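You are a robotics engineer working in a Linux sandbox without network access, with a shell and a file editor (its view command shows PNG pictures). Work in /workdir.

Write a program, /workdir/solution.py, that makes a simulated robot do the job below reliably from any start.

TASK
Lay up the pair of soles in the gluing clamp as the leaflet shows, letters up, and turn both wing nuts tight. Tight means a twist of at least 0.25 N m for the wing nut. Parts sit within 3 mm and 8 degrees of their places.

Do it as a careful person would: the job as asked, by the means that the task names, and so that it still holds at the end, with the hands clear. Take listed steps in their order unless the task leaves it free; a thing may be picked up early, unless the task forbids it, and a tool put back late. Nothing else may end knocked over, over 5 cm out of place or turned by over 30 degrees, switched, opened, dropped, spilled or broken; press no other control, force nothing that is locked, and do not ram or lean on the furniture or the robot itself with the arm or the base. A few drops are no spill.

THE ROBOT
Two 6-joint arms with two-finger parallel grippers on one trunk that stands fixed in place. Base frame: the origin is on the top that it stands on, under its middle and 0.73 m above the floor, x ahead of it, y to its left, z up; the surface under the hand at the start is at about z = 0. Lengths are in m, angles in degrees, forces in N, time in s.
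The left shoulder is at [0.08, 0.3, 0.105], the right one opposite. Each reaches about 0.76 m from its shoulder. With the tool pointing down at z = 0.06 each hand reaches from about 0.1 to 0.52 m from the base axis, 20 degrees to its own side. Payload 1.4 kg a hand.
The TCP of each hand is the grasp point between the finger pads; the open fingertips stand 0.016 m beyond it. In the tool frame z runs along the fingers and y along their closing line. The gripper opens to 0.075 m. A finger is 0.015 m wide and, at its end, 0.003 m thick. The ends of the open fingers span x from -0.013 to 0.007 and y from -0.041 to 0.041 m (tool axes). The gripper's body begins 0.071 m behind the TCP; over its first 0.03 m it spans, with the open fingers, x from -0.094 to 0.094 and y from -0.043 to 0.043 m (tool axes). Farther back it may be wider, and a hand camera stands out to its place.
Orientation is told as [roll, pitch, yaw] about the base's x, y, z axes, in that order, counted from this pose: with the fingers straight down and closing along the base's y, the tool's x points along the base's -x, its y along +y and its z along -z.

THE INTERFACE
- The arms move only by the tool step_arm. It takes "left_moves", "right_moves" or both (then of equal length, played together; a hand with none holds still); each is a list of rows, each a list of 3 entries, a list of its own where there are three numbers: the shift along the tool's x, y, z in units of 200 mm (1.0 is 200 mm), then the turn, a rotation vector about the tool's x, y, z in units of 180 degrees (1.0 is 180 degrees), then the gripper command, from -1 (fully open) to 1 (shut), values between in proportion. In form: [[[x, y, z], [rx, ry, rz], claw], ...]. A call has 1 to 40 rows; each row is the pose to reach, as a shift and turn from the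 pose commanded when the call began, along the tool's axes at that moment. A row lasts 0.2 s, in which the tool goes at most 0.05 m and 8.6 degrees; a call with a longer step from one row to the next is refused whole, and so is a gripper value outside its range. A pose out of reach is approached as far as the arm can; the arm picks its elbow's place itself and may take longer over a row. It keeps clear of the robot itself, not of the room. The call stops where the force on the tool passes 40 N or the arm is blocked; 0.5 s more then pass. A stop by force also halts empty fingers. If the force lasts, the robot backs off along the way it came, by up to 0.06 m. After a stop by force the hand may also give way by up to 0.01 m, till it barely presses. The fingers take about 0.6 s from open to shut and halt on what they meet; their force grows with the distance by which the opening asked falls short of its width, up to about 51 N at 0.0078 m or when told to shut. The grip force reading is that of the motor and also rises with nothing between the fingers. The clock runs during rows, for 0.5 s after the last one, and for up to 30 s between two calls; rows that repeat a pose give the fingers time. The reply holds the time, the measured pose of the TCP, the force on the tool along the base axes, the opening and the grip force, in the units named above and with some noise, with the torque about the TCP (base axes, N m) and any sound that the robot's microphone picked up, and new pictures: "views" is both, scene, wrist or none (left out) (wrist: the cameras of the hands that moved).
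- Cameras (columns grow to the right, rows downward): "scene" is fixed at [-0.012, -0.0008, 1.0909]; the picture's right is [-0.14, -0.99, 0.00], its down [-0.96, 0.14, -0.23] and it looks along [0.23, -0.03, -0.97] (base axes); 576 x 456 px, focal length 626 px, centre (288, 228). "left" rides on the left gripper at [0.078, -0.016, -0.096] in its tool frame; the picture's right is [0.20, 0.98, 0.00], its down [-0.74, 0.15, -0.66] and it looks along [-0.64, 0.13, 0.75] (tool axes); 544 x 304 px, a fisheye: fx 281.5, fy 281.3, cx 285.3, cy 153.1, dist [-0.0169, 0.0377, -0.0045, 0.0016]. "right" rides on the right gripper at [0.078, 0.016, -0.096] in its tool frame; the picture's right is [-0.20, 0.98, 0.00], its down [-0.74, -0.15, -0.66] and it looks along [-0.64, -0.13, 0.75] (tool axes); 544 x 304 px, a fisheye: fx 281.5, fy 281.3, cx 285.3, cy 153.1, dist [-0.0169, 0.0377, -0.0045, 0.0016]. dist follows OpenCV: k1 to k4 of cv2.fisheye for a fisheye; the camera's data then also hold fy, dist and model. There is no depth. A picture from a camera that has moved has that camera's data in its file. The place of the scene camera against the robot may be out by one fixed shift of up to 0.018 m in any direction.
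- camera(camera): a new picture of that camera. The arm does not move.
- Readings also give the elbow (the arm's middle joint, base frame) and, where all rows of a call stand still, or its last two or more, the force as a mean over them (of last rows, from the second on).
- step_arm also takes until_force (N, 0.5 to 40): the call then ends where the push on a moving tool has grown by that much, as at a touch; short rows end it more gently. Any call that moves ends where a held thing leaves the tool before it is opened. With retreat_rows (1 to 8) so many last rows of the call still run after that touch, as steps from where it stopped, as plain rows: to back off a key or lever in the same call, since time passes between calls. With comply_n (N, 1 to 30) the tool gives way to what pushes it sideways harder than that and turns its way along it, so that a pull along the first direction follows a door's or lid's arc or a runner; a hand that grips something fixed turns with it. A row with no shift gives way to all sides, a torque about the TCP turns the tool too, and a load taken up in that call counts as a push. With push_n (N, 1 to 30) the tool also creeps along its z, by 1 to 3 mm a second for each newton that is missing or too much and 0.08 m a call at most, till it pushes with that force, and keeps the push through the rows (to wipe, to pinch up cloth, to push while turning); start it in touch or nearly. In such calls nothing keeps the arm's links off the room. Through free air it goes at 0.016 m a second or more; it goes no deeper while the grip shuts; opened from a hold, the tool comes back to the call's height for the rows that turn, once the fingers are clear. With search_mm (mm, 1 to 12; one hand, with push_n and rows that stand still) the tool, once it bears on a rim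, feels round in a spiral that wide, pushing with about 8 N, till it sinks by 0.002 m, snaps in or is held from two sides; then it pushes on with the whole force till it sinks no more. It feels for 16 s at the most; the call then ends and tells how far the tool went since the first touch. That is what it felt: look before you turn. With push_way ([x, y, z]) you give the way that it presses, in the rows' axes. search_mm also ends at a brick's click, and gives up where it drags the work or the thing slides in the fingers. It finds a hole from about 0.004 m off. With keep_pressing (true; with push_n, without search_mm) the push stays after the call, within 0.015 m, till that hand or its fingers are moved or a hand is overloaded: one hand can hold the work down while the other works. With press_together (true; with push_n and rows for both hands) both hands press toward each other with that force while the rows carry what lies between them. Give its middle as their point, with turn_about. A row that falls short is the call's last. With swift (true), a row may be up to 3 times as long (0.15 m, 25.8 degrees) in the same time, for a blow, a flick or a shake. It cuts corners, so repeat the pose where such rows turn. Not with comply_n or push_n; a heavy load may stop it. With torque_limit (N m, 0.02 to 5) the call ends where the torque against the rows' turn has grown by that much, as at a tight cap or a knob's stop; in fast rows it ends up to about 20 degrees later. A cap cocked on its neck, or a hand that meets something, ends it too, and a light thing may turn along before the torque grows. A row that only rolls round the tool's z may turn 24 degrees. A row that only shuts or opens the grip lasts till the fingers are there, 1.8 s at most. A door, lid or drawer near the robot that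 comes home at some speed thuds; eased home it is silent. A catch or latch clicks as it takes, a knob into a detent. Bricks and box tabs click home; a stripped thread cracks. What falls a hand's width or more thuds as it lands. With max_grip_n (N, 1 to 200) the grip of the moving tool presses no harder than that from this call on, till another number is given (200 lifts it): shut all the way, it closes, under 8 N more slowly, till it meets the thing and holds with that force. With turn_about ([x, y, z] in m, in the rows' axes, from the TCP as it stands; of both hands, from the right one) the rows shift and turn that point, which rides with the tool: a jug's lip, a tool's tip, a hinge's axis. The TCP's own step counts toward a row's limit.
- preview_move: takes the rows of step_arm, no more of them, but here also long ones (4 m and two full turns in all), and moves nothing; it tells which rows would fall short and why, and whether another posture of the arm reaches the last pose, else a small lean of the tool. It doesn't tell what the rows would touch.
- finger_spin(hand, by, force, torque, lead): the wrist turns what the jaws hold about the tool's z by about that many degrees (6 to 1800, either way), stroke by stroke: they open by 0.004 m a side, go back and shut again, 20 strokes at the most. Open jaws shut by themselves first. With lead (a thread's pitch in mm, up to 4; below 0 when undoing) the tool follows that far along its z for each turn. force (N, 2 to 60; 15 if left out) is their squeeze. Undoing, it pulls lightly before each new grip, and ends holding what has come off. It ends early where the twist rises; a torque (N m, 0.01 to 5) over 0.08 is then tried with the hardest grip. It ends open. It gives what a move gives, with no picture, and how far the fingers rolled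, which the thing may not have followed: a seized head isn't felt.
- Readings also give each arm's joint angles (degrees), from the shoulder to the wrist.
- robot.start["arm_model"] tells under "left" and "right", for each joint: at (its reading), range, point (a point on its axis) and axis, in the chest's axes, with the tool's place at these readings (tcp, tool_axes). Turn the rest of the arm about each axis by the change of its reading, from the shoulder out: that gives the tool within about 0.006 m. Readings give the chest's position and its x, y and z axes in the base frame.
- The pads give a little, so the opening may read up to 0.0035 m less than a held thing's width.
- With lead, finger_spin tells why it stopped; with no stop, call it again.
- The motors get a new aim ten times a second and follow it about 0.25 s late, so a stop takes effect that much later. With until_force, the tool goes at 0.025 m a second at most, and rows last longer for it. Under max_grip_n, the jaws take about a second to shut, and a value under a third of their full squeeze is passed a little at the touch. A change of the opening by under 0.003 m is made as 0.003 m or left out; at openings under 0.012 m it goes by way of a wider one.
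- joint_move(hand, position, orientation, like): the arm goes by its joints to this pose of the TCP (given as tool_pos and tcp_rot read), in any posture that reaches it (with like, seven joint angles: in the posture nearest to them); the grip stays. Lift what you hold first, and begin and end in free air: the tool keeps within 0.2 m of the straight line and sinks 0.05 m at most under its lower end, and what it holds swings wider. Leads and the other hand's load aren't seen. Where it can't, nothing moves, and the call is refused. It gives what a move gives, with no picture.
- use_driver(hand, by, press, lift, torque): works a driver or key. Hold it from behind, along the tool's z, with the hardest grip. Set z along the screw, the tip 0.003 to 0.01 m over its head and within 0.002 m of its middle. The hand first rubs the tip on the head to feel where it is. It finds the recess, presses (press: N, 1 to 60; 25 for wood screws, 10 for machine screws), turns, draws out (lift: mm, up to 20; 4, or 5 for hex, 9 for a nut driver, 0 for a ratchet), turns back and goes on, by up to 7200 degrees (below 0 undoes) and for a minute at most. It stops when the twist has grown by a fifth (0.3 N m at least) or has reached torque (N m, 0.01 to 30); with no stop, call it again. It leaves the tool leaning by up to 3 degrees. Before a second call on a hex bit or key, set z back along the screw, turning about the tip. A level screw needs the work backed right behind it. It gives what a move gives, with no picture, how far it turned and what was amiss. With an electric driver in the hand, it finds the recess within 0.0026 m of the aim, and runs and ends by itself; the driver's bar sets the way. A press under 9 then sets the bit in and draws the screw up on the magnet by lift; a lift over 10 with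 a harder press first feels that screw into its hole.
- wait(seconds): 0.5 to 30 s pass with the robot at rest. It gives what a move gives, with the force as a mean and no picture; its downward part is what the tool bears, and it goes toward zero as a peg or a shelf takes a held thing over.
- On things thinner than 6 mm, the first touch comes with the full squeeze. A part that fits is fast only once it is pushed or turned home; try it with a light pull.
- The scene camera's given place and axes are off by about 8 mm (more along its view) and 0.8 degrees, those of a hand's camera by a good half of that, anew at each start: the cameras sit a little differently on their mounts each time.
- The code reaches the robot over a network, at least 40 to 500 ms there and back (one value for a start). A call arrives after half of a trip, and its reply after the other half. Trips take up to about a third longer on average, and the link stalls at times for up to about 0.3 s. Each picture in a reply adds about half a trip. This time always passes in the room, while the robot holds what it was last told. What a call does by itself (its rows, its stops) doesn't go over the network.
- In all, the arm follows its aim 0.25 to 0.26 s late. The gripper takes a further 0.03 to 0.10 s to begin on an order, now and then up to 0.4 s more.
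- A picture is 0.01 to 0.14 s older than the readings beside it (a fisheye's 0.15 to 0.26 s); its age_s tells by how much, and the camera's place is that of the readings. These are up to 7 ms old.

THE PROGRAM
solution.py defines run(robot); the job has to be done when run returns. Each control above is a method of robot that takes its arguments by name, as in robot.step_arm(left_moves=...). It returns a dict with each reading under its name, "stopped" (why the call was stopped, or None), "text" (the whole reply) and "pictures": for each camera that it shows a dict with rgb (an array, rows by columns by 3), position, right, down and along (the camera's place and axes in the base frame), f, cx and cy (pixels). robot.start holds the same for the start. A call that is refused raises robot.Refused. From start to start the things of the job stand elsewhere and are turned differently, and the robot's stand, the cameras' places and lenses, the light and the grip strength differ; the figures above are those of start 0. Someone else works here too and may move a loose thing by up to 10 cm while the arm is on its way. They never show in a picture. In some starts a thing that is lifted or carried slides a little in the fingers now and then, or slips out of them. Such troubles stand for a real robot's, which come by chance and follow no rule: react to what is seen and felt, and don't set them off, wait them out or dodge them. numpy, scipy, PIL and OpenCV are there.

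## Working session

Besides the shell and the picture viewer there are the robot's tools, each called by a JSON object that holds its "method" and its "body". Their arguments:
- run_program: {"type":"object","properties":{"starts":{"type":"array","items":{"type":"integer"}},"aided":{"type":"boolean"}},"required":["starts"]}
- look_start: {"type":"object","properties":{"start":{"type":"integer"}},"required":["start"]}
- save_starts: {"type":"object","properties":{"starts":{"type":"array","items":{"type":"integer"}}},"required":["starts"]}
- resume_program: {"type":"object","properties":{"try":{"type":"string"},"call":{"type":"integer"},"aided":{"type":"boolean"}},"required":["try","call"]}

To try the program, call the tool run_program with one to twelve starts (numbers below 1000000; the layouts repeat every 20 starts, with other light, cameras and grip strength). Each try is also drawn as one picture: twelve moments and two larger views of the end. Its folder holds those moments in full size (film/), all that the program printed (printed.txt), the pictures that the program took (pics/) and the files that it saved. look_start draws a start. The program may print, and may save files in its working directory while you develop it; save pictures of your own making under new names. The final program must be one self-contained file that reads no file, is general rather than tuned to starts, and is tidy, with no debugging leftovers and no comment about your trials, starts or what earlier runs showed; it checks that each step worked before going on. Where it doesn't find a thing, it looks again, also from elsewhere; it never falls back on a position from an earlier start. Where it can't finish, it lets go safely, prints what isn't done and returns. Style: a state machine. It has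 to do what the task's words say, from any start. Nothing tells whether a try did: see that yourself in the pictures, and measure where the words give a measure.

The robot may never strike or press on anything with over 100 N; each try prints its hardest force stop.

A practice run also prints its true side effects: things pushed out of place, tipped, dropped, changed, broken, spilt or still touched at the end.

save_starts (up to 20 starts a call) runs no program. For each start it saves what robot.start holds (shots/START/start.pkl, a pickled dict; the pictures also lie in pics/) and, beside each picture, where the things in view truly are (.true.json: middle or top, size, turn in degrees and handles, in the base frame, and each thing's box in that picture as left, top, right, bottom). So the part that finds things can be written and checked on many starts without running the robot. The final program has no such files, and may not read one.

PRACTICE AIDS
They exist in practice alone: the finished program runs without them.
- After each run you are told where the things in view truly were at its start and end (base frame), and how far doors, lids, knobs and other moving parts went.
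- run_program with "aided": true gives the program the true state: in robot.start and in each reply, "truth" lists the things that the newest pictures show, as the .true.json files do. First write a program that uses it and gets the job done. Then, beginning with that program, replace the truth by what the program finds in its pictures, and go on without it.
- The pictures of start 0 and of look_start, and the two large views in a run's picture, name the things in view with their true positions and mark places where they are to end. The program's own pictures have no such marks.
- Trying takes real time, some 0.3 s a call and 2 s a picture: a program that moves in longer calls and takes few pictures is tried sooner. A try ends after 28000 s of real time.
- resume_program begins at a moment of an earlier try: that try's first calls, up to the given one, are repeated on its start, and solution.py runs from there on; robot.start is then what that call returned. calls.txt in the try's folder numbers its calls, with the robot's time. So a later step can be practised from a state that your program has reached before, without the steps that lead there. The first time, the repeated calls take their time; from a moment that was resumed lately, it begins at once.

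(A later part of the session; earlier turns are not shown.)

View /workdir/tmp/a.png

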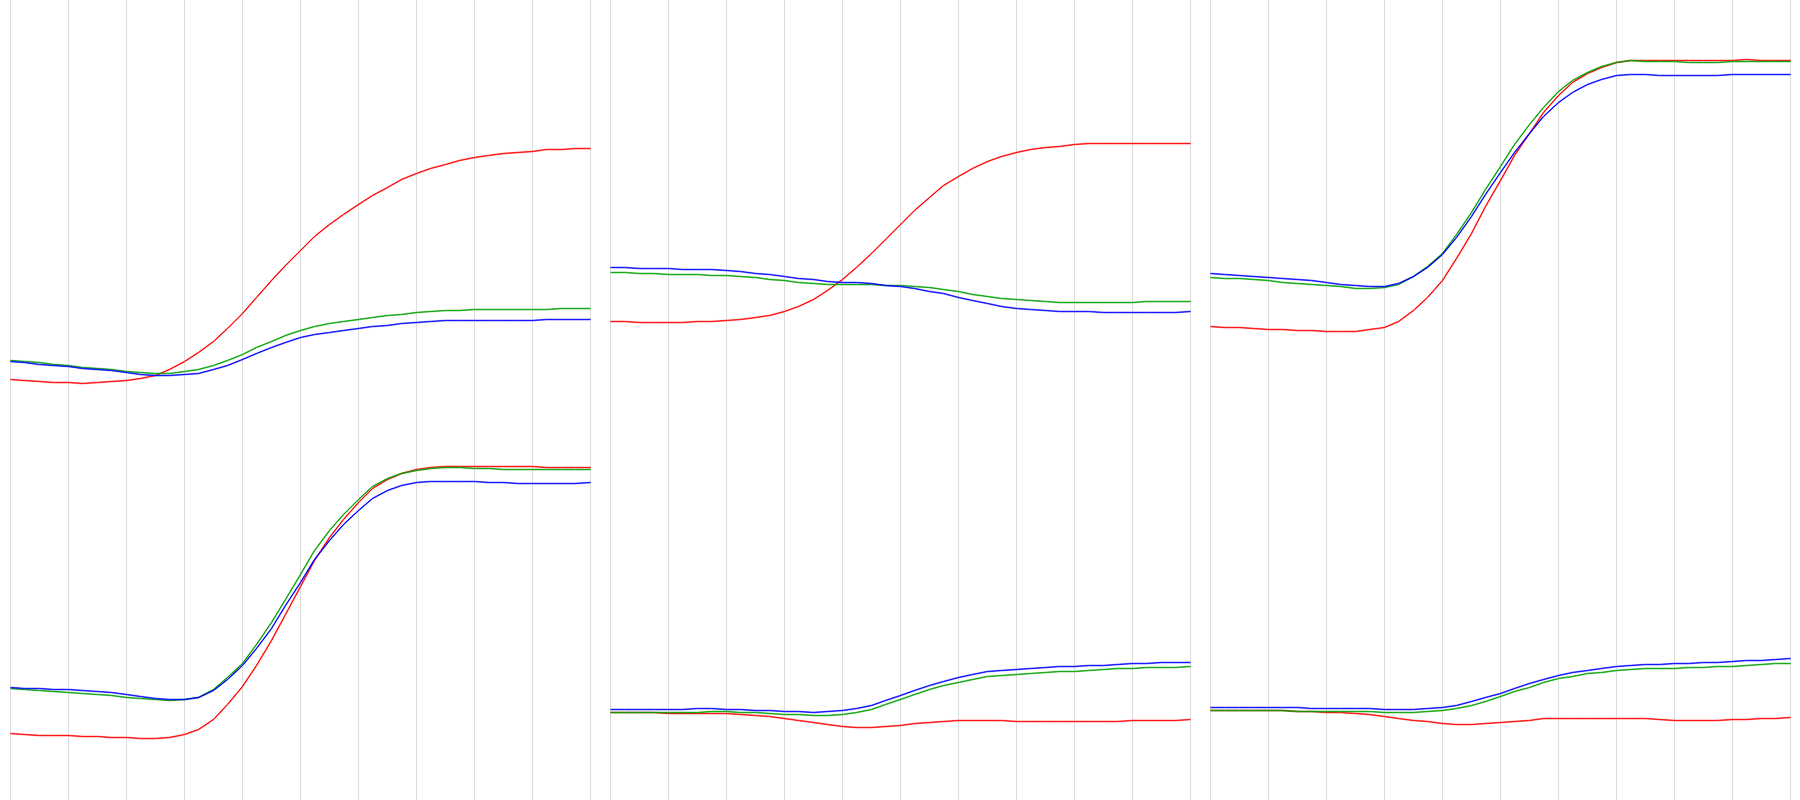

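```bash
cd /workdir; ls; ls src dev runs bak; wc -l src/*.py dev/*.py; cat src/a_shapes.py
```

```text
bak
dev
pics
runs
shots
solution.py
src
start0
tmp
bak:
src_1229_2146

dev:
__pycache__
ba_bed.py
ba_finger.py
bed_ba.pkl
build.py
cam.py
ed.py
finger.pkl
kin.py
kin0.py
mont.py
nom.pkl
replay.py
rp.py
small.py
small2.py
sol.py
tplan.py
truth.py
viz.py
xl.py
xp.py

runs:
002_start1
003_start1
004_start3
005_start3
006_start4
007_start4
008_start4
009_start4
010_start4
011_start4
012_start4
013_start4
014_start4
015_start4
016_start4
017_start4
018_start4
019_start4

src:
a_shapes.py
b_arm.py
c_vision.py
e_plan.py
f_rig.py
g_job.py
   285 src/a_shapes.py
   146 src/b_arm.py
   328 src/c_vision.py
   232 src/e_plan.py
    66 src/f_rig.py
   364 src/g_job.py
    81 dev/ba_bed.py
    73 dev/ba_finger.py
     3 dev/build.py
    31 dev/cam.py
     7 dev/ed.py
    49 dev/kin.py
    18 dev/kin0.py
    14 dev/mont.py
    27 dev/replay.py
    42 dev/rp.py
    31 dev/small.py
    23 dev/small2.py
  1421 dev/sol.py
    25 dev/tplan.py
    28 dev/truth.py
    12 dev/viz.py
    37 dev/xl.py
    97 dev/xp.py
  3440 total
"""Lay up a pair of soles in the gluing clamp and tighten both wing nuts.

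The hand cameras see everything. Known shapes of the parts are matched to the
pictures, and one Kalman filter keeps the parts' poses together with the
errors of the arms and of the camera mounts. A state machine takes the parts
in the leaflet's order and checks each step before it goes on.
Lengths are in metres and angles in degrees.
"""
import itertools

import cv2
import numpy as np
from scipy.interpolate import CubicSpline
from scipy.ndimage import gaussian_filter1d
from scipy.spatial.transform import Rotation

MM = 1e-3
RAD = np.pi / 180


# ---------------------------------------------------------------- frames

def turn(axis, degrees):
    """A 4 x 4 turn about axis 0, 1 or 2."""
    i, j = (axis + 1) % 3, (axis + 2) % 3
    pose = np.eye(4)
    pose[i, i] = pose[j, j] = np.cos(degrees * RAD)
    pose[j, i] = np.sin(degrees * RAD)
    pose[i, j] = -pose[j, i]
    return pose


def shift(x=0.0, y=0.0, z=0.0):
    pose = np.eye(4)
    pose[:3, 3] = x, y, z
    return pose


def flat(x, y, z, yaw):
    return shift(x, y, z) @ turn(2, yaw)


def inverse(pose):
    back = np.eye(4)
    back[:3, :3] = pose[:3, :3].T
    back[:3, 3] = -pose[:3, :3].T @ pose[:3, 3]
    return back


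def carry(pose, points):
    return np.asarray(points) @ pose[:3, :3].T + pose[:3, 3]


def carry_all(poses, points):
    """The same points in each of many frames."""
    return points @ poses[:, :3, :3].transpose(0, 2, 1) + poses[:, None, :3, 3]


def nudged(pose, step):
    """The pose shifted by step[:3] and turned about its origin by step[3:]."""
    moved = shift(*(pose[:3, 3] + step[:3]))
    moved[:3, :3] = cv2.Rodrigues(np.asarray(step[3:], float) * RAD)[0] @ pose[:3, :3]
    return moved


def between(start, end):
    """The step with which nudged() takes start to end."""
    spin = Rotation.from_matrix(end[:3, :3] @ start[:3, :3].T).as_rotvec(degrees=True)
    return np.r_[end[:3, 3] - start[:3, 3], spin]


def heading(pose):
    return np.arctan2(pose[1, 0], pose[0, 0]) / RAD


def tilt(pose):
    return np.arccos(np.clip(pose[2, 2], -1, 1)) / RAD


def wrap(degrees, period=360):
    return (degrees + period / 2) % period - period / 2


def length(vectors):
    return np.linalg.norm(vectors, axis=-1)


def unit(vectors):
    return vectors / (length(vectors)[..., None] + 1e-12)


def twists(axes, point):
    """World twists of shifts along the axes and of turns about them at a point."""
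    columns = np.zeros((6, 6))
    columns[:3, :3] = axes
    columns[:3, 3:] = np.cross(point, axes.T).T * RAD
    columns[3:, 3:] = axes * RAD
    return columns


# ---------------------------------------------------------------- shapes

# Colour of an upward face and how much its brightness varies.
COLOURS = {
    "mat": ((33, 60, 62), 0.18), "table": ((100, 78, 50), 0.22),
    "steel": ((90, 94, 93), 0.2), "metal": ((85, 87, 85), 0.7),
    "black": ((36, 36, 36), 0.22), "white": ((140, 140, 134), 0.18),
    "pink": ((130, 62, 86), 0.18), "wood": ((118, 90, 53), 0.18),
    "red": ((105, 40, 35), 0.18), "paper": ((130, 130, 125), 0.6),
    "zinc": ((82, 85, 84), 0.35), "mirror": ((38, 58, 60), 0.3),
}

TABLE_Z, BOARD_Z, BATTEN_Z = 0.0, 10 * MM, 17 * MM
BOARD_SIZE = np.array([330, 880]) * MM
PLATE, PIN_TOP, STUD_TOP = 8 * MM, 47 * MM, 78 * MM
STUD_X, SOLE_Y, GROOVE_DEPTH = 42 * MM, 51.8 * MM, 3 * MM
THICKNESS = {"outsole": 8 * MM, "midsole": 10 * MM, "footbed": 8 * MM, "pad": 17 * MM,
             "bar": 10 * MM, "washer": 8 * MM}
FOAM = ("midsole", "footbed")
PINS = np.array([(77, 19.5), (61, 78), (-77, 33.5), (-77, 73.5)]) * MM
LEFT_SOLE = np.array([
    (82.9, -16.1), (82.5, -7.3), (79.3, 1.1), (74.5, 8.6), (68.7, 15.4), (61.9, 21.2),
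    (54.2, 25.8), (46.0, 29.3), (37.4, 31.6), (28.6, 33.0), (19.6, 33.3), (10.7, 32.9),
    (1.8, 31.9), (-7.0, 30.6), (-15.9, 29.3), (-24.8, 28.3), (-33.6, 27.3), (-42.6, 26.7),
    (-51.5, 26.4), (-60.4, 25.3), (-68.9, 22.6), (-76.0, 17.3), (-80.8, 9.8), (-82.5, 1.1),
    (-80.4, -7.6), (-75.1, -14.7), (-67.5, -19.4), (-58.9, -21.5), (-50.0, -21.7), (-41.0, -21.0),
    (-32.2, -19.8), (-23.3, -18.9), (-14.4, -18.7), (-5.5, -19.7), (3.2, -21.7), (11.8, -24.3),
    (20.3, -27.1), (28.8, -29.8), (37.5, -31.9), (46.3, -33.0), (55.3, -33.4), (64.2, -32.6),
    (72.7, -29.9), (79.5, -24.3),
]) * MM
WING = np.array([(7, 1), (16, 4), (24, 12), (24.5, 19), (21, 23), (15, 22.5), (7, 10)]) * MM
HUB_RADIUS, HUB_TOP, LEAD_IN = 8.5 * MM, 11 * MM, 5.2 * MM
BATTEN_X = np.array([-99, -3]) * MM
BATTEN_Y = np.array([-371, -273, -175, 175, 273, 371]) * MM


def sole_outline(side, count=64):
    """Anticlockwise outline with the toe toward +x; side is 1 for left, -1 for right."""
    ring = np.vstack([LEFT_SOLE, LEFT_SOLE[:1]])
    run = np.r_[0, np.cumsum(length(np.diff(ring, axis=0)))]
    points = CubicSpline(run, ring, bc_type="periodic")(np.arange(count) * run[-1] / count)
    return (points * [1, side])[::side]


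def circle(radius, middle=(0, 0), count=20):
    angles = np.arange(count) * 2 * np.pi / count
    return np.c_[np.cos(angles), np.sin(angles)] * radius / np.cos(np.pi / count) + middle


def oblong(size, corner=0.5 * MM):
    angles = np.linspace(0, 90, 5 if corner > MM else 2)
    arcs = [np.c_[np.cos((angles + 90 * k) * RAD), np.sin((angles + 90 * k) * RAD)] * corner
            + (np.divide(size, 2) - corner) * signs
            for k, signs in enumerate([(1, 1), (-1, 1), (-1, -1), (1, -1)])]
    return np.vstack(arcs)


def slab(ring, low, high):
    """The part of an outline between two values of x."""
    kept = []
    for a, b in zip(ring, np.roll(ring, -1, axis=0)):
        if low <= a[0] <= high:
            kept.append(a)
        kept += [a + (b - a) * (x - a[0]) / (b[0] - a[0]) for x in (low, high)
                 if (a[0] - x) * (b[0] - x) < 0]
    return np.array(kept)


def spread(ring, step):
    """Points about `step` apart on a closed outline, with their directions."""
    sides = np.roll(ring, -1, axis=0) - ring
    counts = np.round(length(sides) / step).astype(int)
    counts[(counts == 0) & (length(sides) > 1.2 * MM)] = 1
    points = [a + side * (k + 0.5) / n for a, side, n in zip(ring, sides, counts) for k in range(n)]
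    return np.array(points), np.repeat(unit(sides), counts, axis=0)


class Prism:
    """An outline, with holes running clockwise, drawn out along z."""

    def __init__(self, rings, low, high, colour, wall=None, place=None, step=5 * MM):
        self.rings, self.low, self.high = rings, low, high
        self.colour, self.wall = colour, wall or colour
        self.place = np.eye(4) if place is None else place
        self.corners = np.vstack(rings)
        self.sides = np.vstack([np.roll(r, -1, axis=0) - r for r in rings])
        self.before = np.vstack([r - np.roll(r, 1, axis=0) for r in rings])
        self.points, self.ways = map(np.vstack, zip(*(spread(r, step) for r in rings)))
        self.box = np.array([[*self.corners.min(0), low], [*self.corners.max(0), high]])

    def edges(self, eye):
        """Points and directions of the edges that may show from the eye."""
        def facing(points, ways):
            return ways[:, 1] * (eye[0] - points[:, 0]) > ways[:, 0] * (eye[1] - points[:, 1])

        walls = facing(self.points, self.ways)
        points, ways = [], []
        for z, shown in ((self.high, walls | (eye[2] > self.high)), (self.low, walls | (eye[2] < self.low))):
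            points.append(np.c_[self.points[shown], np.full(shown.sum(), z)])
            ways.append(np.c_[self.ways[shown], np.zeros(shown.sum())])
        rims = self.corners[facing(self.corners, self.sides) != facing(self.corners, self.before)]
        for z in np.arange(self.low + 3 * MM, self.high - 2 * MM, 4 * MM):
            points.append(np.c_[rims, np.full(len(rims), z)])
            ways.append(np.tile([0, 0, 1.0], (len(rims), 1)))
        return np.vstack(points), np.vstack(ways)

    def hit(self, eye, rays):
        """Indices of the rays that meet the prism, their range, and whether on a wall."""
        rays = np.where(np.abs(rays) < 1e-9, 1e-9, rays)
        planes = (self.box[:, None] - eye) / rays
        enter, leave = planes.min(0), planes.max(0)
        near = np.flatnonzero(np.maximum(enter.max(1), 0) < leave.min(1))
        rays, enter, leave = rays[near], enter[near, 2:], leave[near, 2:]
        offset = self.corners - eye[:2]
        cross = rays[:, :1] * self.sides[:, 1] - rays[:, 1:2] * self.sides[:, 0] + 1e-15
        share = (offset[:, 0] * rays[:, 1:2] - offset[:, 1] * rays[:, :1]) / cross
        reach = (offset[:, 0] * self.sides[:, 1] - offset[:, 1] * self.sides[:, 0]) / cross
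        reach = np.where((share >= 0) & (share < 1), reach, np.inf)
        on_face = (reach < enter).sum(1) % 2 == 1
        walls = np.where((reach >= np.maximum(enter, 0)) & (reach < leave), reach, np.inf)
        return near, np.where(on_face, enter[:, 0], walls.min(1, initial=np.inf)), ~on_face

    def samples(self, step):
        """Points on both faces, about `step` apart."""
        rim = spread(self.rings[0], step)[0] if len(self.rings[0]) < 20 else self.rings[0]
        inner = np.vstack([rim.mean(0) + scale * (rim - rim.mean(0)) for scale in (1, 0.75, 0.45)])
        return np.vstack([np.c_[inner, np.full(len(inner), self.low)], np.c_[rim, np.full(len(rim), self.high)]])


def build(kind, side, squash=1.0):
    """The prisms of a thing, whose origin is the middle of its underside; foam narrows in a grip."""
    if kind == "board":
        return [Prism([oblong(BOARD_SIZE, 6 * MM)], 0, BOARD_Z, "mat", "table", step=12 * MM)] + [
            Prism([oblong((8 * MM, 44 * MM)) + (x, y)], BOARD_Z, BATTEN_Z, "wood")
            for x in BATTEN_X for y in BATTEN_Y]
    if kind == "bed":
        pins = [Prism([circle(3 * MM, pin * [1, y], 12)], PLATE, PIN_TOP - 3 * MM, "metal")
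                for pin in PINS for y in (1, -1)]
        studs = [Prism([circle(4 * MM, (x, 0), 16)], PLATE, STUD_TOP - 0.5 * MM, "metal")
                 for x in (STUD_X, -STUD_X)]
        return [Prism([oblong((0.2, 0.2), 8 * MM)], 0, PLATE, "steel", step=4 * MM)] + pins + studs
    if kind == "nut":
        hub = Prism([circle(HUB_RADIUS), circle(4 * MM, count=12)[::-1]], 0, HUB_TOP, "zinc", step=2 * MM)
        return [hub] + [Prism([WING], -1.7 * MM, 1.7 * MM, "zinc", place=turn(2, yaw) @ turn(0, 90),
                              step=2 * MM) for yaw in (0, 180)]
    high = THICKNESS[kind]
    hole = circle(4.5 * MM, count=16)[::-1]
    if kind == "washer":
        return [Prism([circle(11 * MM, count=32), hole], 0, high, "white", step=2 * MM)]
    if kind == "bar":
        return [Prism([oblong((170 * MM, 20 * MM)), hole], 0, high, "red", step=3 * MM)]
    ring = sole_outline(side) * [1, squash]
    if kind == "pad":
        inner, outer = STUD_X - 10.5 * MM, STUD_X + 10.5 * MM
        return [Prism([ring], 0, high - GROOVE_DEPTH, "wood")] + [
            Prism([slab(ring, *span)], high - GROOVE_DEPTH, high, "wood")
            for span in ((-1, -outer), (-inner, inner), (outer, 1))]
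    return [Prism([ring], 0, high, {"outsole": "black", "midsole": "white", "footbed": "pink"}[kind])]


class Body:
    """A thing with a pose in the frame of its parent: the room, the bed or a hand."""

    def __init__(self, name, kind, side=0):
        self.name, self.kind, self.side = name, kind, side
        self.prisms = build(kind, side)
        self.points = np.vstack([carry(prism.place, prism.samples(6 * MM)) for prism in self.prisms])
        self.parent = self.local = self.slot = None

    @property
    def pose(self):
        return self.local if self.parent is None else self.parent.pose @ self.local

    def motion(self, size):
        """The body's world twist for each entry of the filter's state."""
        columns = np.zeros((6, size)) if self.parent is None else self.parent.motion(size)
        axes = np.eye(3) if self.parent is None else self.parent.pose[:3, :3]
        columns[:, self.slot] = twists(axes, self.pose[:3, 3])
        return columns

    def solids(self, pose=None):
        pose = self.pose if pose is None else pose
        return [(prism, pose @ prism.place) for prism in self.prisms]
```

```bash
cd /workdir; cat src/b_arm.py src/c_vision.py
```

```text
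# ---------------------------------------------------------------- arms

JOINT_LOW = np.array([-148, -88, 2, -88, 2, -118.0])
JOINT_HIGH = np.array([173, 118, 175, 88, 178, 118.0])
UPPER_ARM, FOREARM, WRIST_DROP = 0.264, np.array([0.245, 0, 0.06]), 0.074
WRIST_TO_TCP = np.array([0.044, 0, 0.1663])
DOWN = turn(1, 180)
FULL_OPENING, TIP = 75 * MM, 16 * MM
# One finger's rim in the tool frame, y counted from its gripping face.
FINGER = np.array([(-62.4, 3, -49), (-5.8, 0, 14), (5.4, 0, 16), (6.5, 2.5, 16), (7.2, 7.2, -12.5),
                   (7.2, 25.7, -57), (8, 25.7, -66), (-64, 33, -60)]) * MM
FINGER_PIECES = ([0, 1, 2, 3, 4], [0, 4, 5, 6, 7])
# A hand's entries in the filter: joint offsets, sag under weight, camera mount, joint play.
OFFSETS, SAG, MOUNT, PLAY = slice(0, 6), slice(6, 9), slice(9, 15), slice(15, 21)
PLAY_SIGMA = np.array([0.2, 0.2, 0.25, 0.2, 0.2, 0.2])
HAND_SIGMA = np.r_[[2.0] * 6, [0.2] * 3, [4 * MM] * 3, [0.35] * 3, PLAY_SIGMA]


def tool_at(point, yaw, pitch=0.0, roll=0.0):
    return shift(*point) @ turn(2, yaw) @ turn(1, pitch) @ turn(0, roll) @ DOWN


class Arm:
    """Kinematics of one arm; side is 1 for the left and -1 for the right."""

    def __init__(self, side):
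        self.side = side
        self.base = np.array([0.06, 0.3 * side, 0.105])

    def chain(self, joints):
        """The tool's pose and the point and axis of each joint."""
        links = [(self.base, 2, -self.side, 0), ((0.02, 0, 0), 1, 1, 0), ((0, 0, UPPER_ARM), 1, 1, 90),
                 (FOREARM, 1, 1, 90), ((0, 0, -WRIST_DROP), 0, self.side, 90), ((0, 0, 0), 2, self.side, 0)]
        pose, points, axes = np.eye(4), [], []
        for angle, (offset, axis, sense, zero) in zip(joints, links):
            pose = pose @ shift(*offset) @ turn(axis, sense * (angle - zero))
            points.append(pose[:3, 3])
            axes.append(sense * pose[:3, axis])
        return pose @ DOWN @ shift(*WRIST_TO_TCP), np.array(points), np.array(axes)

    def posture(self, poses):
        """The wrist's place, and the tool's pitch, roll and spin against the arm's plane."""
        wrist = poses[..., :3, 3] - poses[..., :3, :3] @ WRIST_TO_TCP - self.base
        out = unit(wrist[..., :2])[..., None]
        axes = poses[..., :3, :3] * np.diag(DOWN)[:3]
        ahead = out[..., 0, :] * axes[..., 0, :] + out[..., 1, :] * axes[..., 1, :]
        aside = out[..., 0, :] * axes[..., 1, :] - out[..., 1, :] * axes[..., 0, :]
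        angles = [np.arctan2(ahead[..., 2], axes[..., 2, 2]), np.arcsin(np.clip(-aside[..., 2], -1, 1)),
                  np.arctan2(aside[..., 0], aside[..., 1])]
        return np.concatenate([wrist, np.stack(angles, axis=-1) / RAD], axis=-1)

    def posed(self, posture):
        """The tool's pose in a posture."""
        bearing = np.arctan2(posture[1], posture[0]) / RAD
        return (flat(*(self.base + posture[:3]), bearing) @ turn(1, posture[3]) @ turn(0, posture[4])
                @ turn(2, posture[5]) @ DOWN @ shift(*WRIST_TO_TCP))

    def solve(self, poses):
        """Joint angles for tool poses; too far a pose gives a stretched elbow past its limit."""
        x, y, z, pitch, roll, spin = np.moveaxis(self.posture(poses), -1, 0)
        out = np.hypot(x, y) - 0.02 + WRIST_DROP * np.sin(pitch * RAD)
        up = z + WRIST_DROP * np.cos(pitch * RAD)
        span, fore = np.hypot(out, up), length(FOREARM)
        rise = np.arccos(np.clip((UPPER_ARM ** 2 + span ** 2 - fore ** 2) / (2 * UPPER_ARM * span), -1, 1))
        bend = np.arccos(np.clip((span ** 2 - UPPER_ARM ** 2 - fore ** 2) / (2 * UPPER_ARM * fore), -1, 1))
        shoulder = (np.arctan2(out, up) - rise) / RAD
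        elbow = (bend + np.arctan2(FOREARM[2], FOREARM[0])) / RAD
        wrist = pitch - shoulder - elbow + 180
        elbow = np.where(span > UPPER_ARM + fore - 8 * MM, -100 * span, elbow)
        return np.stack([-self.side * np.arctan2(y, x) / RAD, shoulder, elbow, wrist,
                         90 + self.side * roll, self.side * spin], axis=-1)

    def loads(self, joints):
        """Rough torque of the arm's own weight at each joint, sorted by the SAG entries."""
        pose, points, axes = self.chain(joints)
        masses = [(1.2, (points[1] + points[2]) / 2, 2), (1.0, (points[2] + points[3]) / 2, 3),
                  (0.6, points[3], 4), (1.1, carry(pose, (-0.044, 0, -0.125)), 6)]
        table = np.zeros((6, 3))
        for joint, column in ((1, 0), (2, 1), (3, 2), (4, 2)):
            lever = sum(mass * (point - points[joint]) for mass, point, carriers in masses if joint < carriers)
            table[joint, column] = 9.8 * (lever[0] * axes[joint][1] - lever[1] * axes[joint][0])
        return table


class Hand(Arm):
    """An arm with its estimated errors, which turn readings into true poses and back."""

    def __init__(self, side, start):
        super().__init__(side)
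        self.name = "left" if side > 0 else "right"
        self.errors = np.zeros(len(HAND_SIGMA))
        self.slot = self.held = self.gain = None
        self.read(start)
        self.aim, self.claw = self.reading, self.width
        picture = start["pictures"][self.name]
        camera = shift(*picture["position"])
        camera[:3, :3] = Rotation.from_matrix(np.c_[picture["right"], picture["down"], picture["along"]]).as_matrix()
        self.mount = inverse(self.reading) @ camera

    def read(self, reply):
        self.reading = self.chain(np.delete(reply[self.name + "_joint angles"], 2))[0]
        self.reading[:3, 3] = reply[self.name + "_tool_pos"]
        self.joints = self.solve(self.reading)
        self.width = reply[self.name + "_width"]
        self.force = np.array(reply.get(self.name + "_mean force", reply[self.name + "_contact_force"]))
        self.torque = np.array(reply[self.name + "_torque"])

    def error_at(self, joints):
        return self.errors[OFFSETS] + self.loads(joints) @ self.errors[SAG] + self.errors[PLAY]

    def pose_at(self, joints):
        return self.chain(joints + self.error_at(joints))[0]

    @property
    def pose(self):
        return self.pose_at(self.joints)

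    def camera_at(self, joints):
        return self.pose_at(joints) @ nudged(self.mount, self.errors[MOUNT])

    def joints_for(self, pose):
        """The readings at which the tool truly has this pose."""
        joints = self.solve(pose)
        return joints - self.error_at(joints - self.errors[OFFSETS])

    def room(self, poses):
        """Degrees left to the nearest joint limit at true poses."""
        joints = self.solve(poses) - self.errors[OFFSETS]
        return np.minimum(joints - JOINT_LOW, JOINT_HIGH - joints).min(-1)

    def motion(self, size):
        """The tool's world twist for each entry of the filter's state."""
        _, points, axes = self.chain(self.joints + self.error_at(self.joints))
        screws = np.vstack([np.cross(points, axes).T, axes.T]) * RAD
        columns = np.zeros((6, size))
        own = columns[:, self.slot]
        own[:, OFFSETS] = own[:, PLAY] = screws
        own[:, SAG] = screws @ self.loads(self.joints)
        return columns

    def camera_motion(self, size):
        columns = self.motion(size)
        columns[:, self.slot][:, MOUNT] = twists(self.pose[:3, :3], self.camera_at(self.joints)[:3, 3])
        return columns


# ---------------------------------------------------------------- pictures

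class View:
    """One picture of a hand camera, with the readings that go with it."""

    def __init__(self, hand, picture):
        self.hand, self.joints, self.width = hand, hand.joints, hand.width
        self.focal = np.array([picture["f"], picture["fy"]])
        self.centre = np.array([picture["cx"], picture["cy"]])
        self.bend = np.r_[picture["dist"][::-1], 1]
        self.raw = cv2.GaussianBlur(picture["rgb"].astype(np.float32), (0, 0), 0.6)
        self.size = np.array(self.raw.shape[1::-1])
        if hand.gain is None:
            self.balance()

    def balance(self):
        """Take the camera's brightness and colour cast from the teal mat."""
        red, green, blue = self.raw.transpose(2, 0, 1)
        teal = (green > 1.4 * red) & (blue > 1.3 * red) & (green > 20)
        if teal.sum() > 10000:
            self.hand.gain = np.float32(np.median(self.raw[teal], axis=0) / COLOURS["mat"][0])

    @property
    def image(self):
        return self.raw if self.hand.gain is None else self.raw / self.hand.gain

    @property
    def camera(self):
        return self.hand.camera_at(self.joints)

    def project(self, camera, points):
        local = (points - camera[:3, 3]) @ camera[:3, :3]
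        across = length(local[..., :2]) + 1e-12
        angle = np.arctan2(across, local[..., 2])
        radius = angle * np.polyval(self.bend, np.minimum(angle ** 2, 2.2))
        return local[..., :2] * (radius / across)[..., None] * self.focal + self.centre

    def rays(self, camera, pixels):
        plane = (pixels - self.centre) / self.focal
        radius = angle = length(plane) + 1e-12
        for _ in range(5):
            angle = radius / np.polyval(self.bend, angle ** 2)
        return np.c_[plane * (np.sin(angle) / radius)[:, None], np.cos(angle)] @ camera[:3, :3].T

    def fingers(self):
        """The rims of both fingers in the tool frame."""
        return [(FINGER + [0, self.width / 2, 0]) * [1, y, 1] for y in (1, -1)]

    def clear(self, margin=4):
        """A mask of the pixels that the gripper leaves free."""
        camera = nudged(self.hand.mount, self.hand.errors[MOUNT])
        hidden = np.zeros(self.size[::-1], np.uint8)
        for rim in self.fingers():
            for piece in (rim[corners] for corners in FINGER_PIECES):
                chords = np.vstack([np.linspace(a, b, 6) for a, b in itertools.combinations(piece, 2)])
                cv2.fillConvexPoly(hidden, cv2.convexHull(np.int32(np.round(self.project(camera, chords)))), 1)
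        hidden[int(0.85 * self.size[1]):] = 1
        hidden = cv2.dilate(hidden, cv2.getStructuringElement(cv2.MORPH_ELLIPSE, (2 * margin + 1,) * 2))
        return np.pad(1 - hidden[3:-3, 3:-3], 3).astype(np.float32)


def pick_up(image, pixels):
    """The image's values at sub-pixel places; nought outside it."""
    places = np.float32(pixels).reshape(len(pixels), -1, 2)
    values = cv2.remap(image, places, None, cv2.INTER_LINEAR)
    return values.reshape(pixels.shape[:-1] + image.shape[2:])


def misfit(pixels, colour, variation):
    """Squared distance of pixels from a colour that may be lit or shaded."""
    scale = np.maximum((pixels * colour).sum(-1) / (colour * colour).sum(-1), 0.02)
    tint = length(pixels - scale[..., None] * colour) / (2.5 + 0.06 * length(pixels))
    light = np.log(scale) / variation
    return tint ** 2 + np.where(light < 0, 0.6 * light, light) ** 2


def cast(solids, eye, rays):
    """For each ray: the first solid that it meets (-1 for the table), whether on a wall, and the range."""
    ranges = np.where(rays[:, 2] < -0.05, (TABLE_Z - eye[2]) / np.minimum(rays[:, 2], -0.05), 9.0)
    found, walls = np.full(len(rays), -1), np.zeros(len(rays), bool)
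    for index, (prism, pose) in enumerate(solids):
        near, reach, wall = prism.hit(carry(inverse(pose), eye), rays @ pose[:3, :3])
        first = reach < ranges[near]
        near = near[first]
        ranges[near], found[near], walls[near] = reach[first], index, wall[first]
    return found, walls, ranges


def face_colours(solids):
    """Colour and variation of the faces (even rows) and walls (odd rows); the table comes last."""
    looks = []
    for prism, pose in solids:
        if prism.colour == "zinc":
            looks += [COLOURS["zinc"], COLOURS["mirror"]][::1 if abs(pose[2, 2]) > 0.7 else -1]
        else:
            colour, variation = COLOURS[prism.wall]
            looks += [COLOURS[prism.colour], (np.multiply(colour, 0.6), variation + 0.15)]
    colours, variation = zip(*looks, COLOURS["table"], COLOURS["table"])
    return np.array(colours, float), np.array(variation)


class Edges:
    """Model edges that show in a view, and how well the picture fits across each of them."""

    STEP = 0.5

    def __init__(self, view, camera, points, ways):
        self.view, self.camera, self.points = view, camera, points
        self.pixels = view.project(camera, points)
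        self.along = unit(view.project(camera, points + 1e-4 * ways) - self.pixels)
        self.across = self.along[:, ::-1] * [1, -1]
        self.owner = np.zeros(len(points), int)
        self.line = np.zeros(len(points), bool)

    def keep(self, mask):
        for name, value in vars(self).items():
            if name not in ("view", "camera"):
                setattr(self, name, value[mask])

    def gradient(self):
        """Pixels that each edge moves across itself for a world twist of its point."""
        slope = np.stack([((self.view.project(self.camera, self.points + 1e-5 * axis) - self.pixels)
                           * self.across).sum(1) for axis in np.eye(3)], axis=1) / 1e-5
        return np.c_[slope, np.cross(self.points, slope)]

    def profiles(self, reach):
        offsets = np.arange(-reach - 2.5, reach + 2.6, self.STEP)
        middle = self.pixels[:, None] + offsets[:, None] * self.across[:, None]
        image = self.view.image
        return sum(pick_up(image, middle + k * self.along[:, None]) for k in (-1.5, 0, 1.5)) / 3

    def match(self, reach):
        """Score each offset within reach (pixels) and mark the peaks."""
        def at(pixels):
            first = int(round((pixels + 2.5) / self.STEP))
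            return profile[:, first:first + count]

        profile, count = self.profiles(reach), int(round(2 * reach / self.STEP)) + 1
        self.offsets = np.linspace(-reach, reach, count)
        strength = ((at(1) + at(1.5) - at(-1) - at(-1.5)) * self.contrast[:, None]).sum(2) / 2
        for side, colour, variation in zip((-2.5, 2.5), self.colours.transpose(1, 0, 2), self.variation.T):
            fit = np.exp(-misfit(at(side), colour[:, None], variation[:, None]) / 12)
            likeness = fit if side < 0 else (0.35 + 0.65 * likeness) * (0.35 + 0.65 * fit)
        before, middle, after = (at(k)[self.line].mean(2) for k in (-2.5, 0, 2.5))
        strength[self.line] = (middle - (before + after) / 2) / 22
        likeness[self.line] *= np.abs(before - after) < 22 * strength[self.line]
        curve = np.pad(strength, ((0, 0), (1, 1)), constant_values=9)
        left, right = curve[:, :-2] - strength, curve[:, 2:] - strength
        self.score = np.clip(strength / 0.6, 0, 1) * likeness
        self.score *= (left < 0) & (right <= 0) & (self.score > 0.22)
        self.peaks = self.offsets + self.STEP * np.clip((left - right) / (2 * (left + right) - 1e-9), -1, 1)

    def nearest(self, guess, sigma):
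        """The likeliest peak near each guessed offset, and its weight."""
        weights = self.score / (1 + ((self.peaks - guess[:, None]) / sigma) ** 2) ** 2
        rows, best = np.arange(len(guess)), weights.argmax(1)
        return self.peaks[rows, best], weights[rows, best]


def body_edges(view, bodies, others):
    """The clean edges of the bodies: unhidden, and between two faces that look different."""
    camera = view.camera
    eye = camera[:3, 3]
    solids, parts = [], []
    for owner, body in enumerate(bodies):
        first = len(solids)
        for prism, pose in body.solids():
            points, ways = prism.edges(carry(inverse(pose), eye))
            parts.append((carry(pose, points), ways @ pose[:3, :3].T, [(owner, len(solids), 0)] * len(points)))
            solids.append((prism, pose))
        for side in (1, -1) if body.kind == "bed" else ():
            points, ways = spread(sole_outline(side) + [0, side * SOLE_Y], 5 * MM)
            pose = solids[first][1]
            parts.append((carry(pose, np.c_[points, np.full(len(points), PLATE)]), ways @ pose[:3, :2].T,
                          [(owner, first, 1)] * len(points)))
    solids += others
    edges = Edges(view, camera, np.vstack([p[0] for p in parts]), np.vstack([p[1] for p in parts]))
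    edges.owner, edges.solid, line = np.array([tag for p in parts for tag in p[2]]).T
    edges.line = line > 0
    edges.keep((pick_up(view.clear(), edges.pixels) > 0.99) & (length(edges.points - eye) < 0.45))

    probes = edges.pixels[:, None] + np.array([-2.4, -0.7, 0.7, 2.4])[:, None] * edges.across[:, None]
    found, walls, ranges = (a.reshape(-1, 4) for a in cast(solids, eye, view.rays(camera, probes.reshape(-1, 2))))
    faces = 2 * found + walls
    colours, variation = face_colours(solids)
    edges.colours, edges.variation = colours[faces[:, 1:3]], variation[faces[:, 1:3]]
    own = (found[:, 1:3] == edges.solid[:, None]) & (ranges[:, 1:3] > length(edges.points - eye)[:, None] - 8 * MM)
    clean = (faces[:, 0] == faces[:, 1]) & (faces[:, 2] == faces[:, 3]) & own.any(1)

    shades = edges.colours * edges.variation[..., None]
    noise = 2.5 + 0.03 * length(edges.colours).sum(1)
    doubt = np.einsum("nsi,nsj->nij", shades, shades) + noise[:, None, None] ** 2 * np.eye(3)
    step = edges.colours[:, 1] - edges.colours[:, 0]
    way = np.linalg.solve(doubt, step[..., None])[..., 0]
    distinct = (way * step).sum(1)
    edges.contrast = way / (distinct[:, None] + 1e-9)
    edges.keep(clean & np.where(edges.line, own.all(1), distinct > 1.2))
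    return edges


def finger_edges(view):
    """The outlines of the open fingers, dark against whatever lies behind them."""
    pose, points, ways = view.hand.pose, [], []
    for rim, sense in zip(view.fingers(), (1, -1)):
        for corner, count in ((0, 14), (1, 3), (2, 1), (3, 7), (4, 12)):
            points.append(np.linspace(rim[corner], rim[corner + 1], count + 2)[1:-1])
            ways.append(np.tile(sense * unit(rim[corner + 1] - rim[corner]), (count, 1)))
    edges = Edges(view, view.camera, carry(pose, np.vstack(points)), np.vstack(ways) @ pose[:3, :3].T)
    count = len(edges.points)
    edges.colours = np.tile(np.array([COLOURS["black"][0], COLOURS["steel"][0]], float), (count, 1, 1))
    edges.variation = np.tile([0.5, 2.0], (count, 1))
    edges.contrast = np.full((count, 3), 1 / 90)
    return edges


# ---------------------------------------------------------------- the filter

class Filter:
    """Errors of both hands and poses of all bodies, with their joint covariance."""

    def __init__(self, hands, bodies):
        self.hands, self.bodies, self.size = hands, bodies, 0
        for member, size in [(hand, len(HAND_SIGMA)) for hand in hands] + [(body, 6) for body in bodies]:
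            member.slot = slice(self.size, self.size + size)
            self.size += size
        self.covariance = np.zeros((self.size, self.size))
        self.random = np.random.default_rng(0)
        self.furniture = []
        for hand in hands:
            self.forget(hand, HAND_SIGMA)

    def forget(self, member, sigmas):
        self.covariance[member.slot] = self.covariance[:, member.slot] = 0
        self.loosen(member, sigmas)

    def loosen(self, member, sigmas):
        self.covariance[member.slot, member.slot] += np.diag(np.square(sigmas))

    def put(self, body, parent, pose, sigmas):
        """Believe that a body has this world pose and rides with the parent."""
        body.parent = parent
        body.local = pose if parent is None else inverse(parent.pose) @ pose
        self.forget(body, sigmas)

    def travelled(self, hand, degrees):
        """What is known of a joint's play fades as the joint moves."""
        play = np.arange(self.size)[hand.slot][PLAY]
        kept = 0.9 * np.exp(-np.abs(degrees) / 15)
        hand.errors[PLAY] *= kept
        self.covariance[play] *= kept[:, None]
        self.covariance[:, play] *= kept
        self.covariance[play, play] += (1 - kept ** 2) * PLAY_SIGMA ** 2

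    def state(self):
        return ([hand.errors.copy() for hand in self.hands], [body.local for body in self.bodies],
                self.covariance.copy())

    def restore(self, state, change=None):
        change = np.zeros(self.size) if change is None else change
        for hand, errors in zip(self.hands, state[0]):
            hand.errors = errors + change[hand.slot]
        for body, local in zip(self.bodies, state[1]):
            body.local = None if local is None else nudged(local, change[body.slot])
        self.covariance = state[2].copy()

    def solids(self, without=()):
        return self.furniture + [solid for body in self.bodies if body.local is not None
                                 and body not in without for solid in body.solids()]

    def observe(self, view, bodies, needed=0.5):
        """Fit the bodies to the newest view; the first of them leads the wide search.

        Returns the share of the edges that fit. Below `needed` nothing is changed.
        """
        return self.fit(view, bodies, lambda: body_edges(view, bodies, self.solids(bodies)), needed)

    def observe_fingers(self, view):
        return self.fit(view, [view.hand], lambda: finger_edges(view), 0.5)

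    def fit(self, view, members, find_edges, needed):
        start, change, spreads = self.state(), np.zeros(self.size), self.covariance
        for stage in range(3):
            edges = find_edges()
            if len(edges.points) < 10:
                self.restore(start)
                return 0.0
            slope = edges.gradient()
            motions = np.array([m.motion(self.size) for m in members]) - view.hand.camera_motion(self.size)
            rows = np.einsum("ni,nij->nj", slope, motions[edges.owner])
            origin, reach = change, 3
            if stage == 0:
                reach = int(np.clip(3 * np.percentile(((rows @ spreads) * rows).sum(1), 80) ** 0.5 + 2, 4, 22))
            edges.match(reach if stage != 1 else 4)
            if reach > 4:
                doubt = motions[0] @ spreads @ motions[0].T + 1e-14 * np.eye(6)
                change = spreads @ motions[0].T @ np.linalg.solve(doubt, self.search(edges, slope, doubt))
            counts = np.bincount(edges.owner)[edges.owner]
            for sigma in (3, 2, 1.5, 1) if stage == 0 else (1.5, 1, 1):
                offsets, weights = edges.nearest(rows @ (change - origin), sigma)
                weighted = rows.T * weights / (0.4 ** 2 * (1 + counts / 30))
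                gain = np.linalg.solve(np.eye(self.size) + spreads @ weighted @ rows, spreads)
                change = gain @ weighted @ (offsets + rows @ origin)
            self.restore(start, change)
        guess = rows @ (change - origin)
        offsets, weights = edges.nearest(guess, 1)
        edges.fits = (weights > 0) & (np.abs(offsets - guess) < 1)
        view.edges = edges
        if edges.fits.mean() < needed:
            self.restore(start)
        else:
            self.covariance = (gain + gain.T) / 2
        return edges.fits.mean()

    def search(self, edges, slope, doubt):
        """The twist within the doubt that lays most edges on peaks, by shrinking random draws."""
        best, root, rows = np.zeros(6), np.linalg.cholesky(doubt), np.arange(len(slope))[:, None]
        scale = 1.0
        for blur in (2.5, 2.0, 1.5, 1.0, 1.0):
            smooth = gaussian_filter1d(edges.score, blur / edges.STEP, axis=1, mode="constant") * blur
            smooth = np.pad(np.minimum(smooth, 0.25), ((0, 0), (1, 1)))
            draws = best[:, None] + scale * self.random.standard_normal((6, 2500 if scale == 1 else 700))
            draws[:, 0] = best
            cells = np.round((slope @ root @ draws - edges.offsets[0]) / edges.STEP).astype(int) + 1
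            scores = smooth[rows, np.clip(cells, 0, smooth.shape[1] - 1)].mean(0) - 0.001 * (draws ** 2).sum(0)
            best, scale = draws[:, scores.argmax()], scale * 0.55
        return root @ best
```

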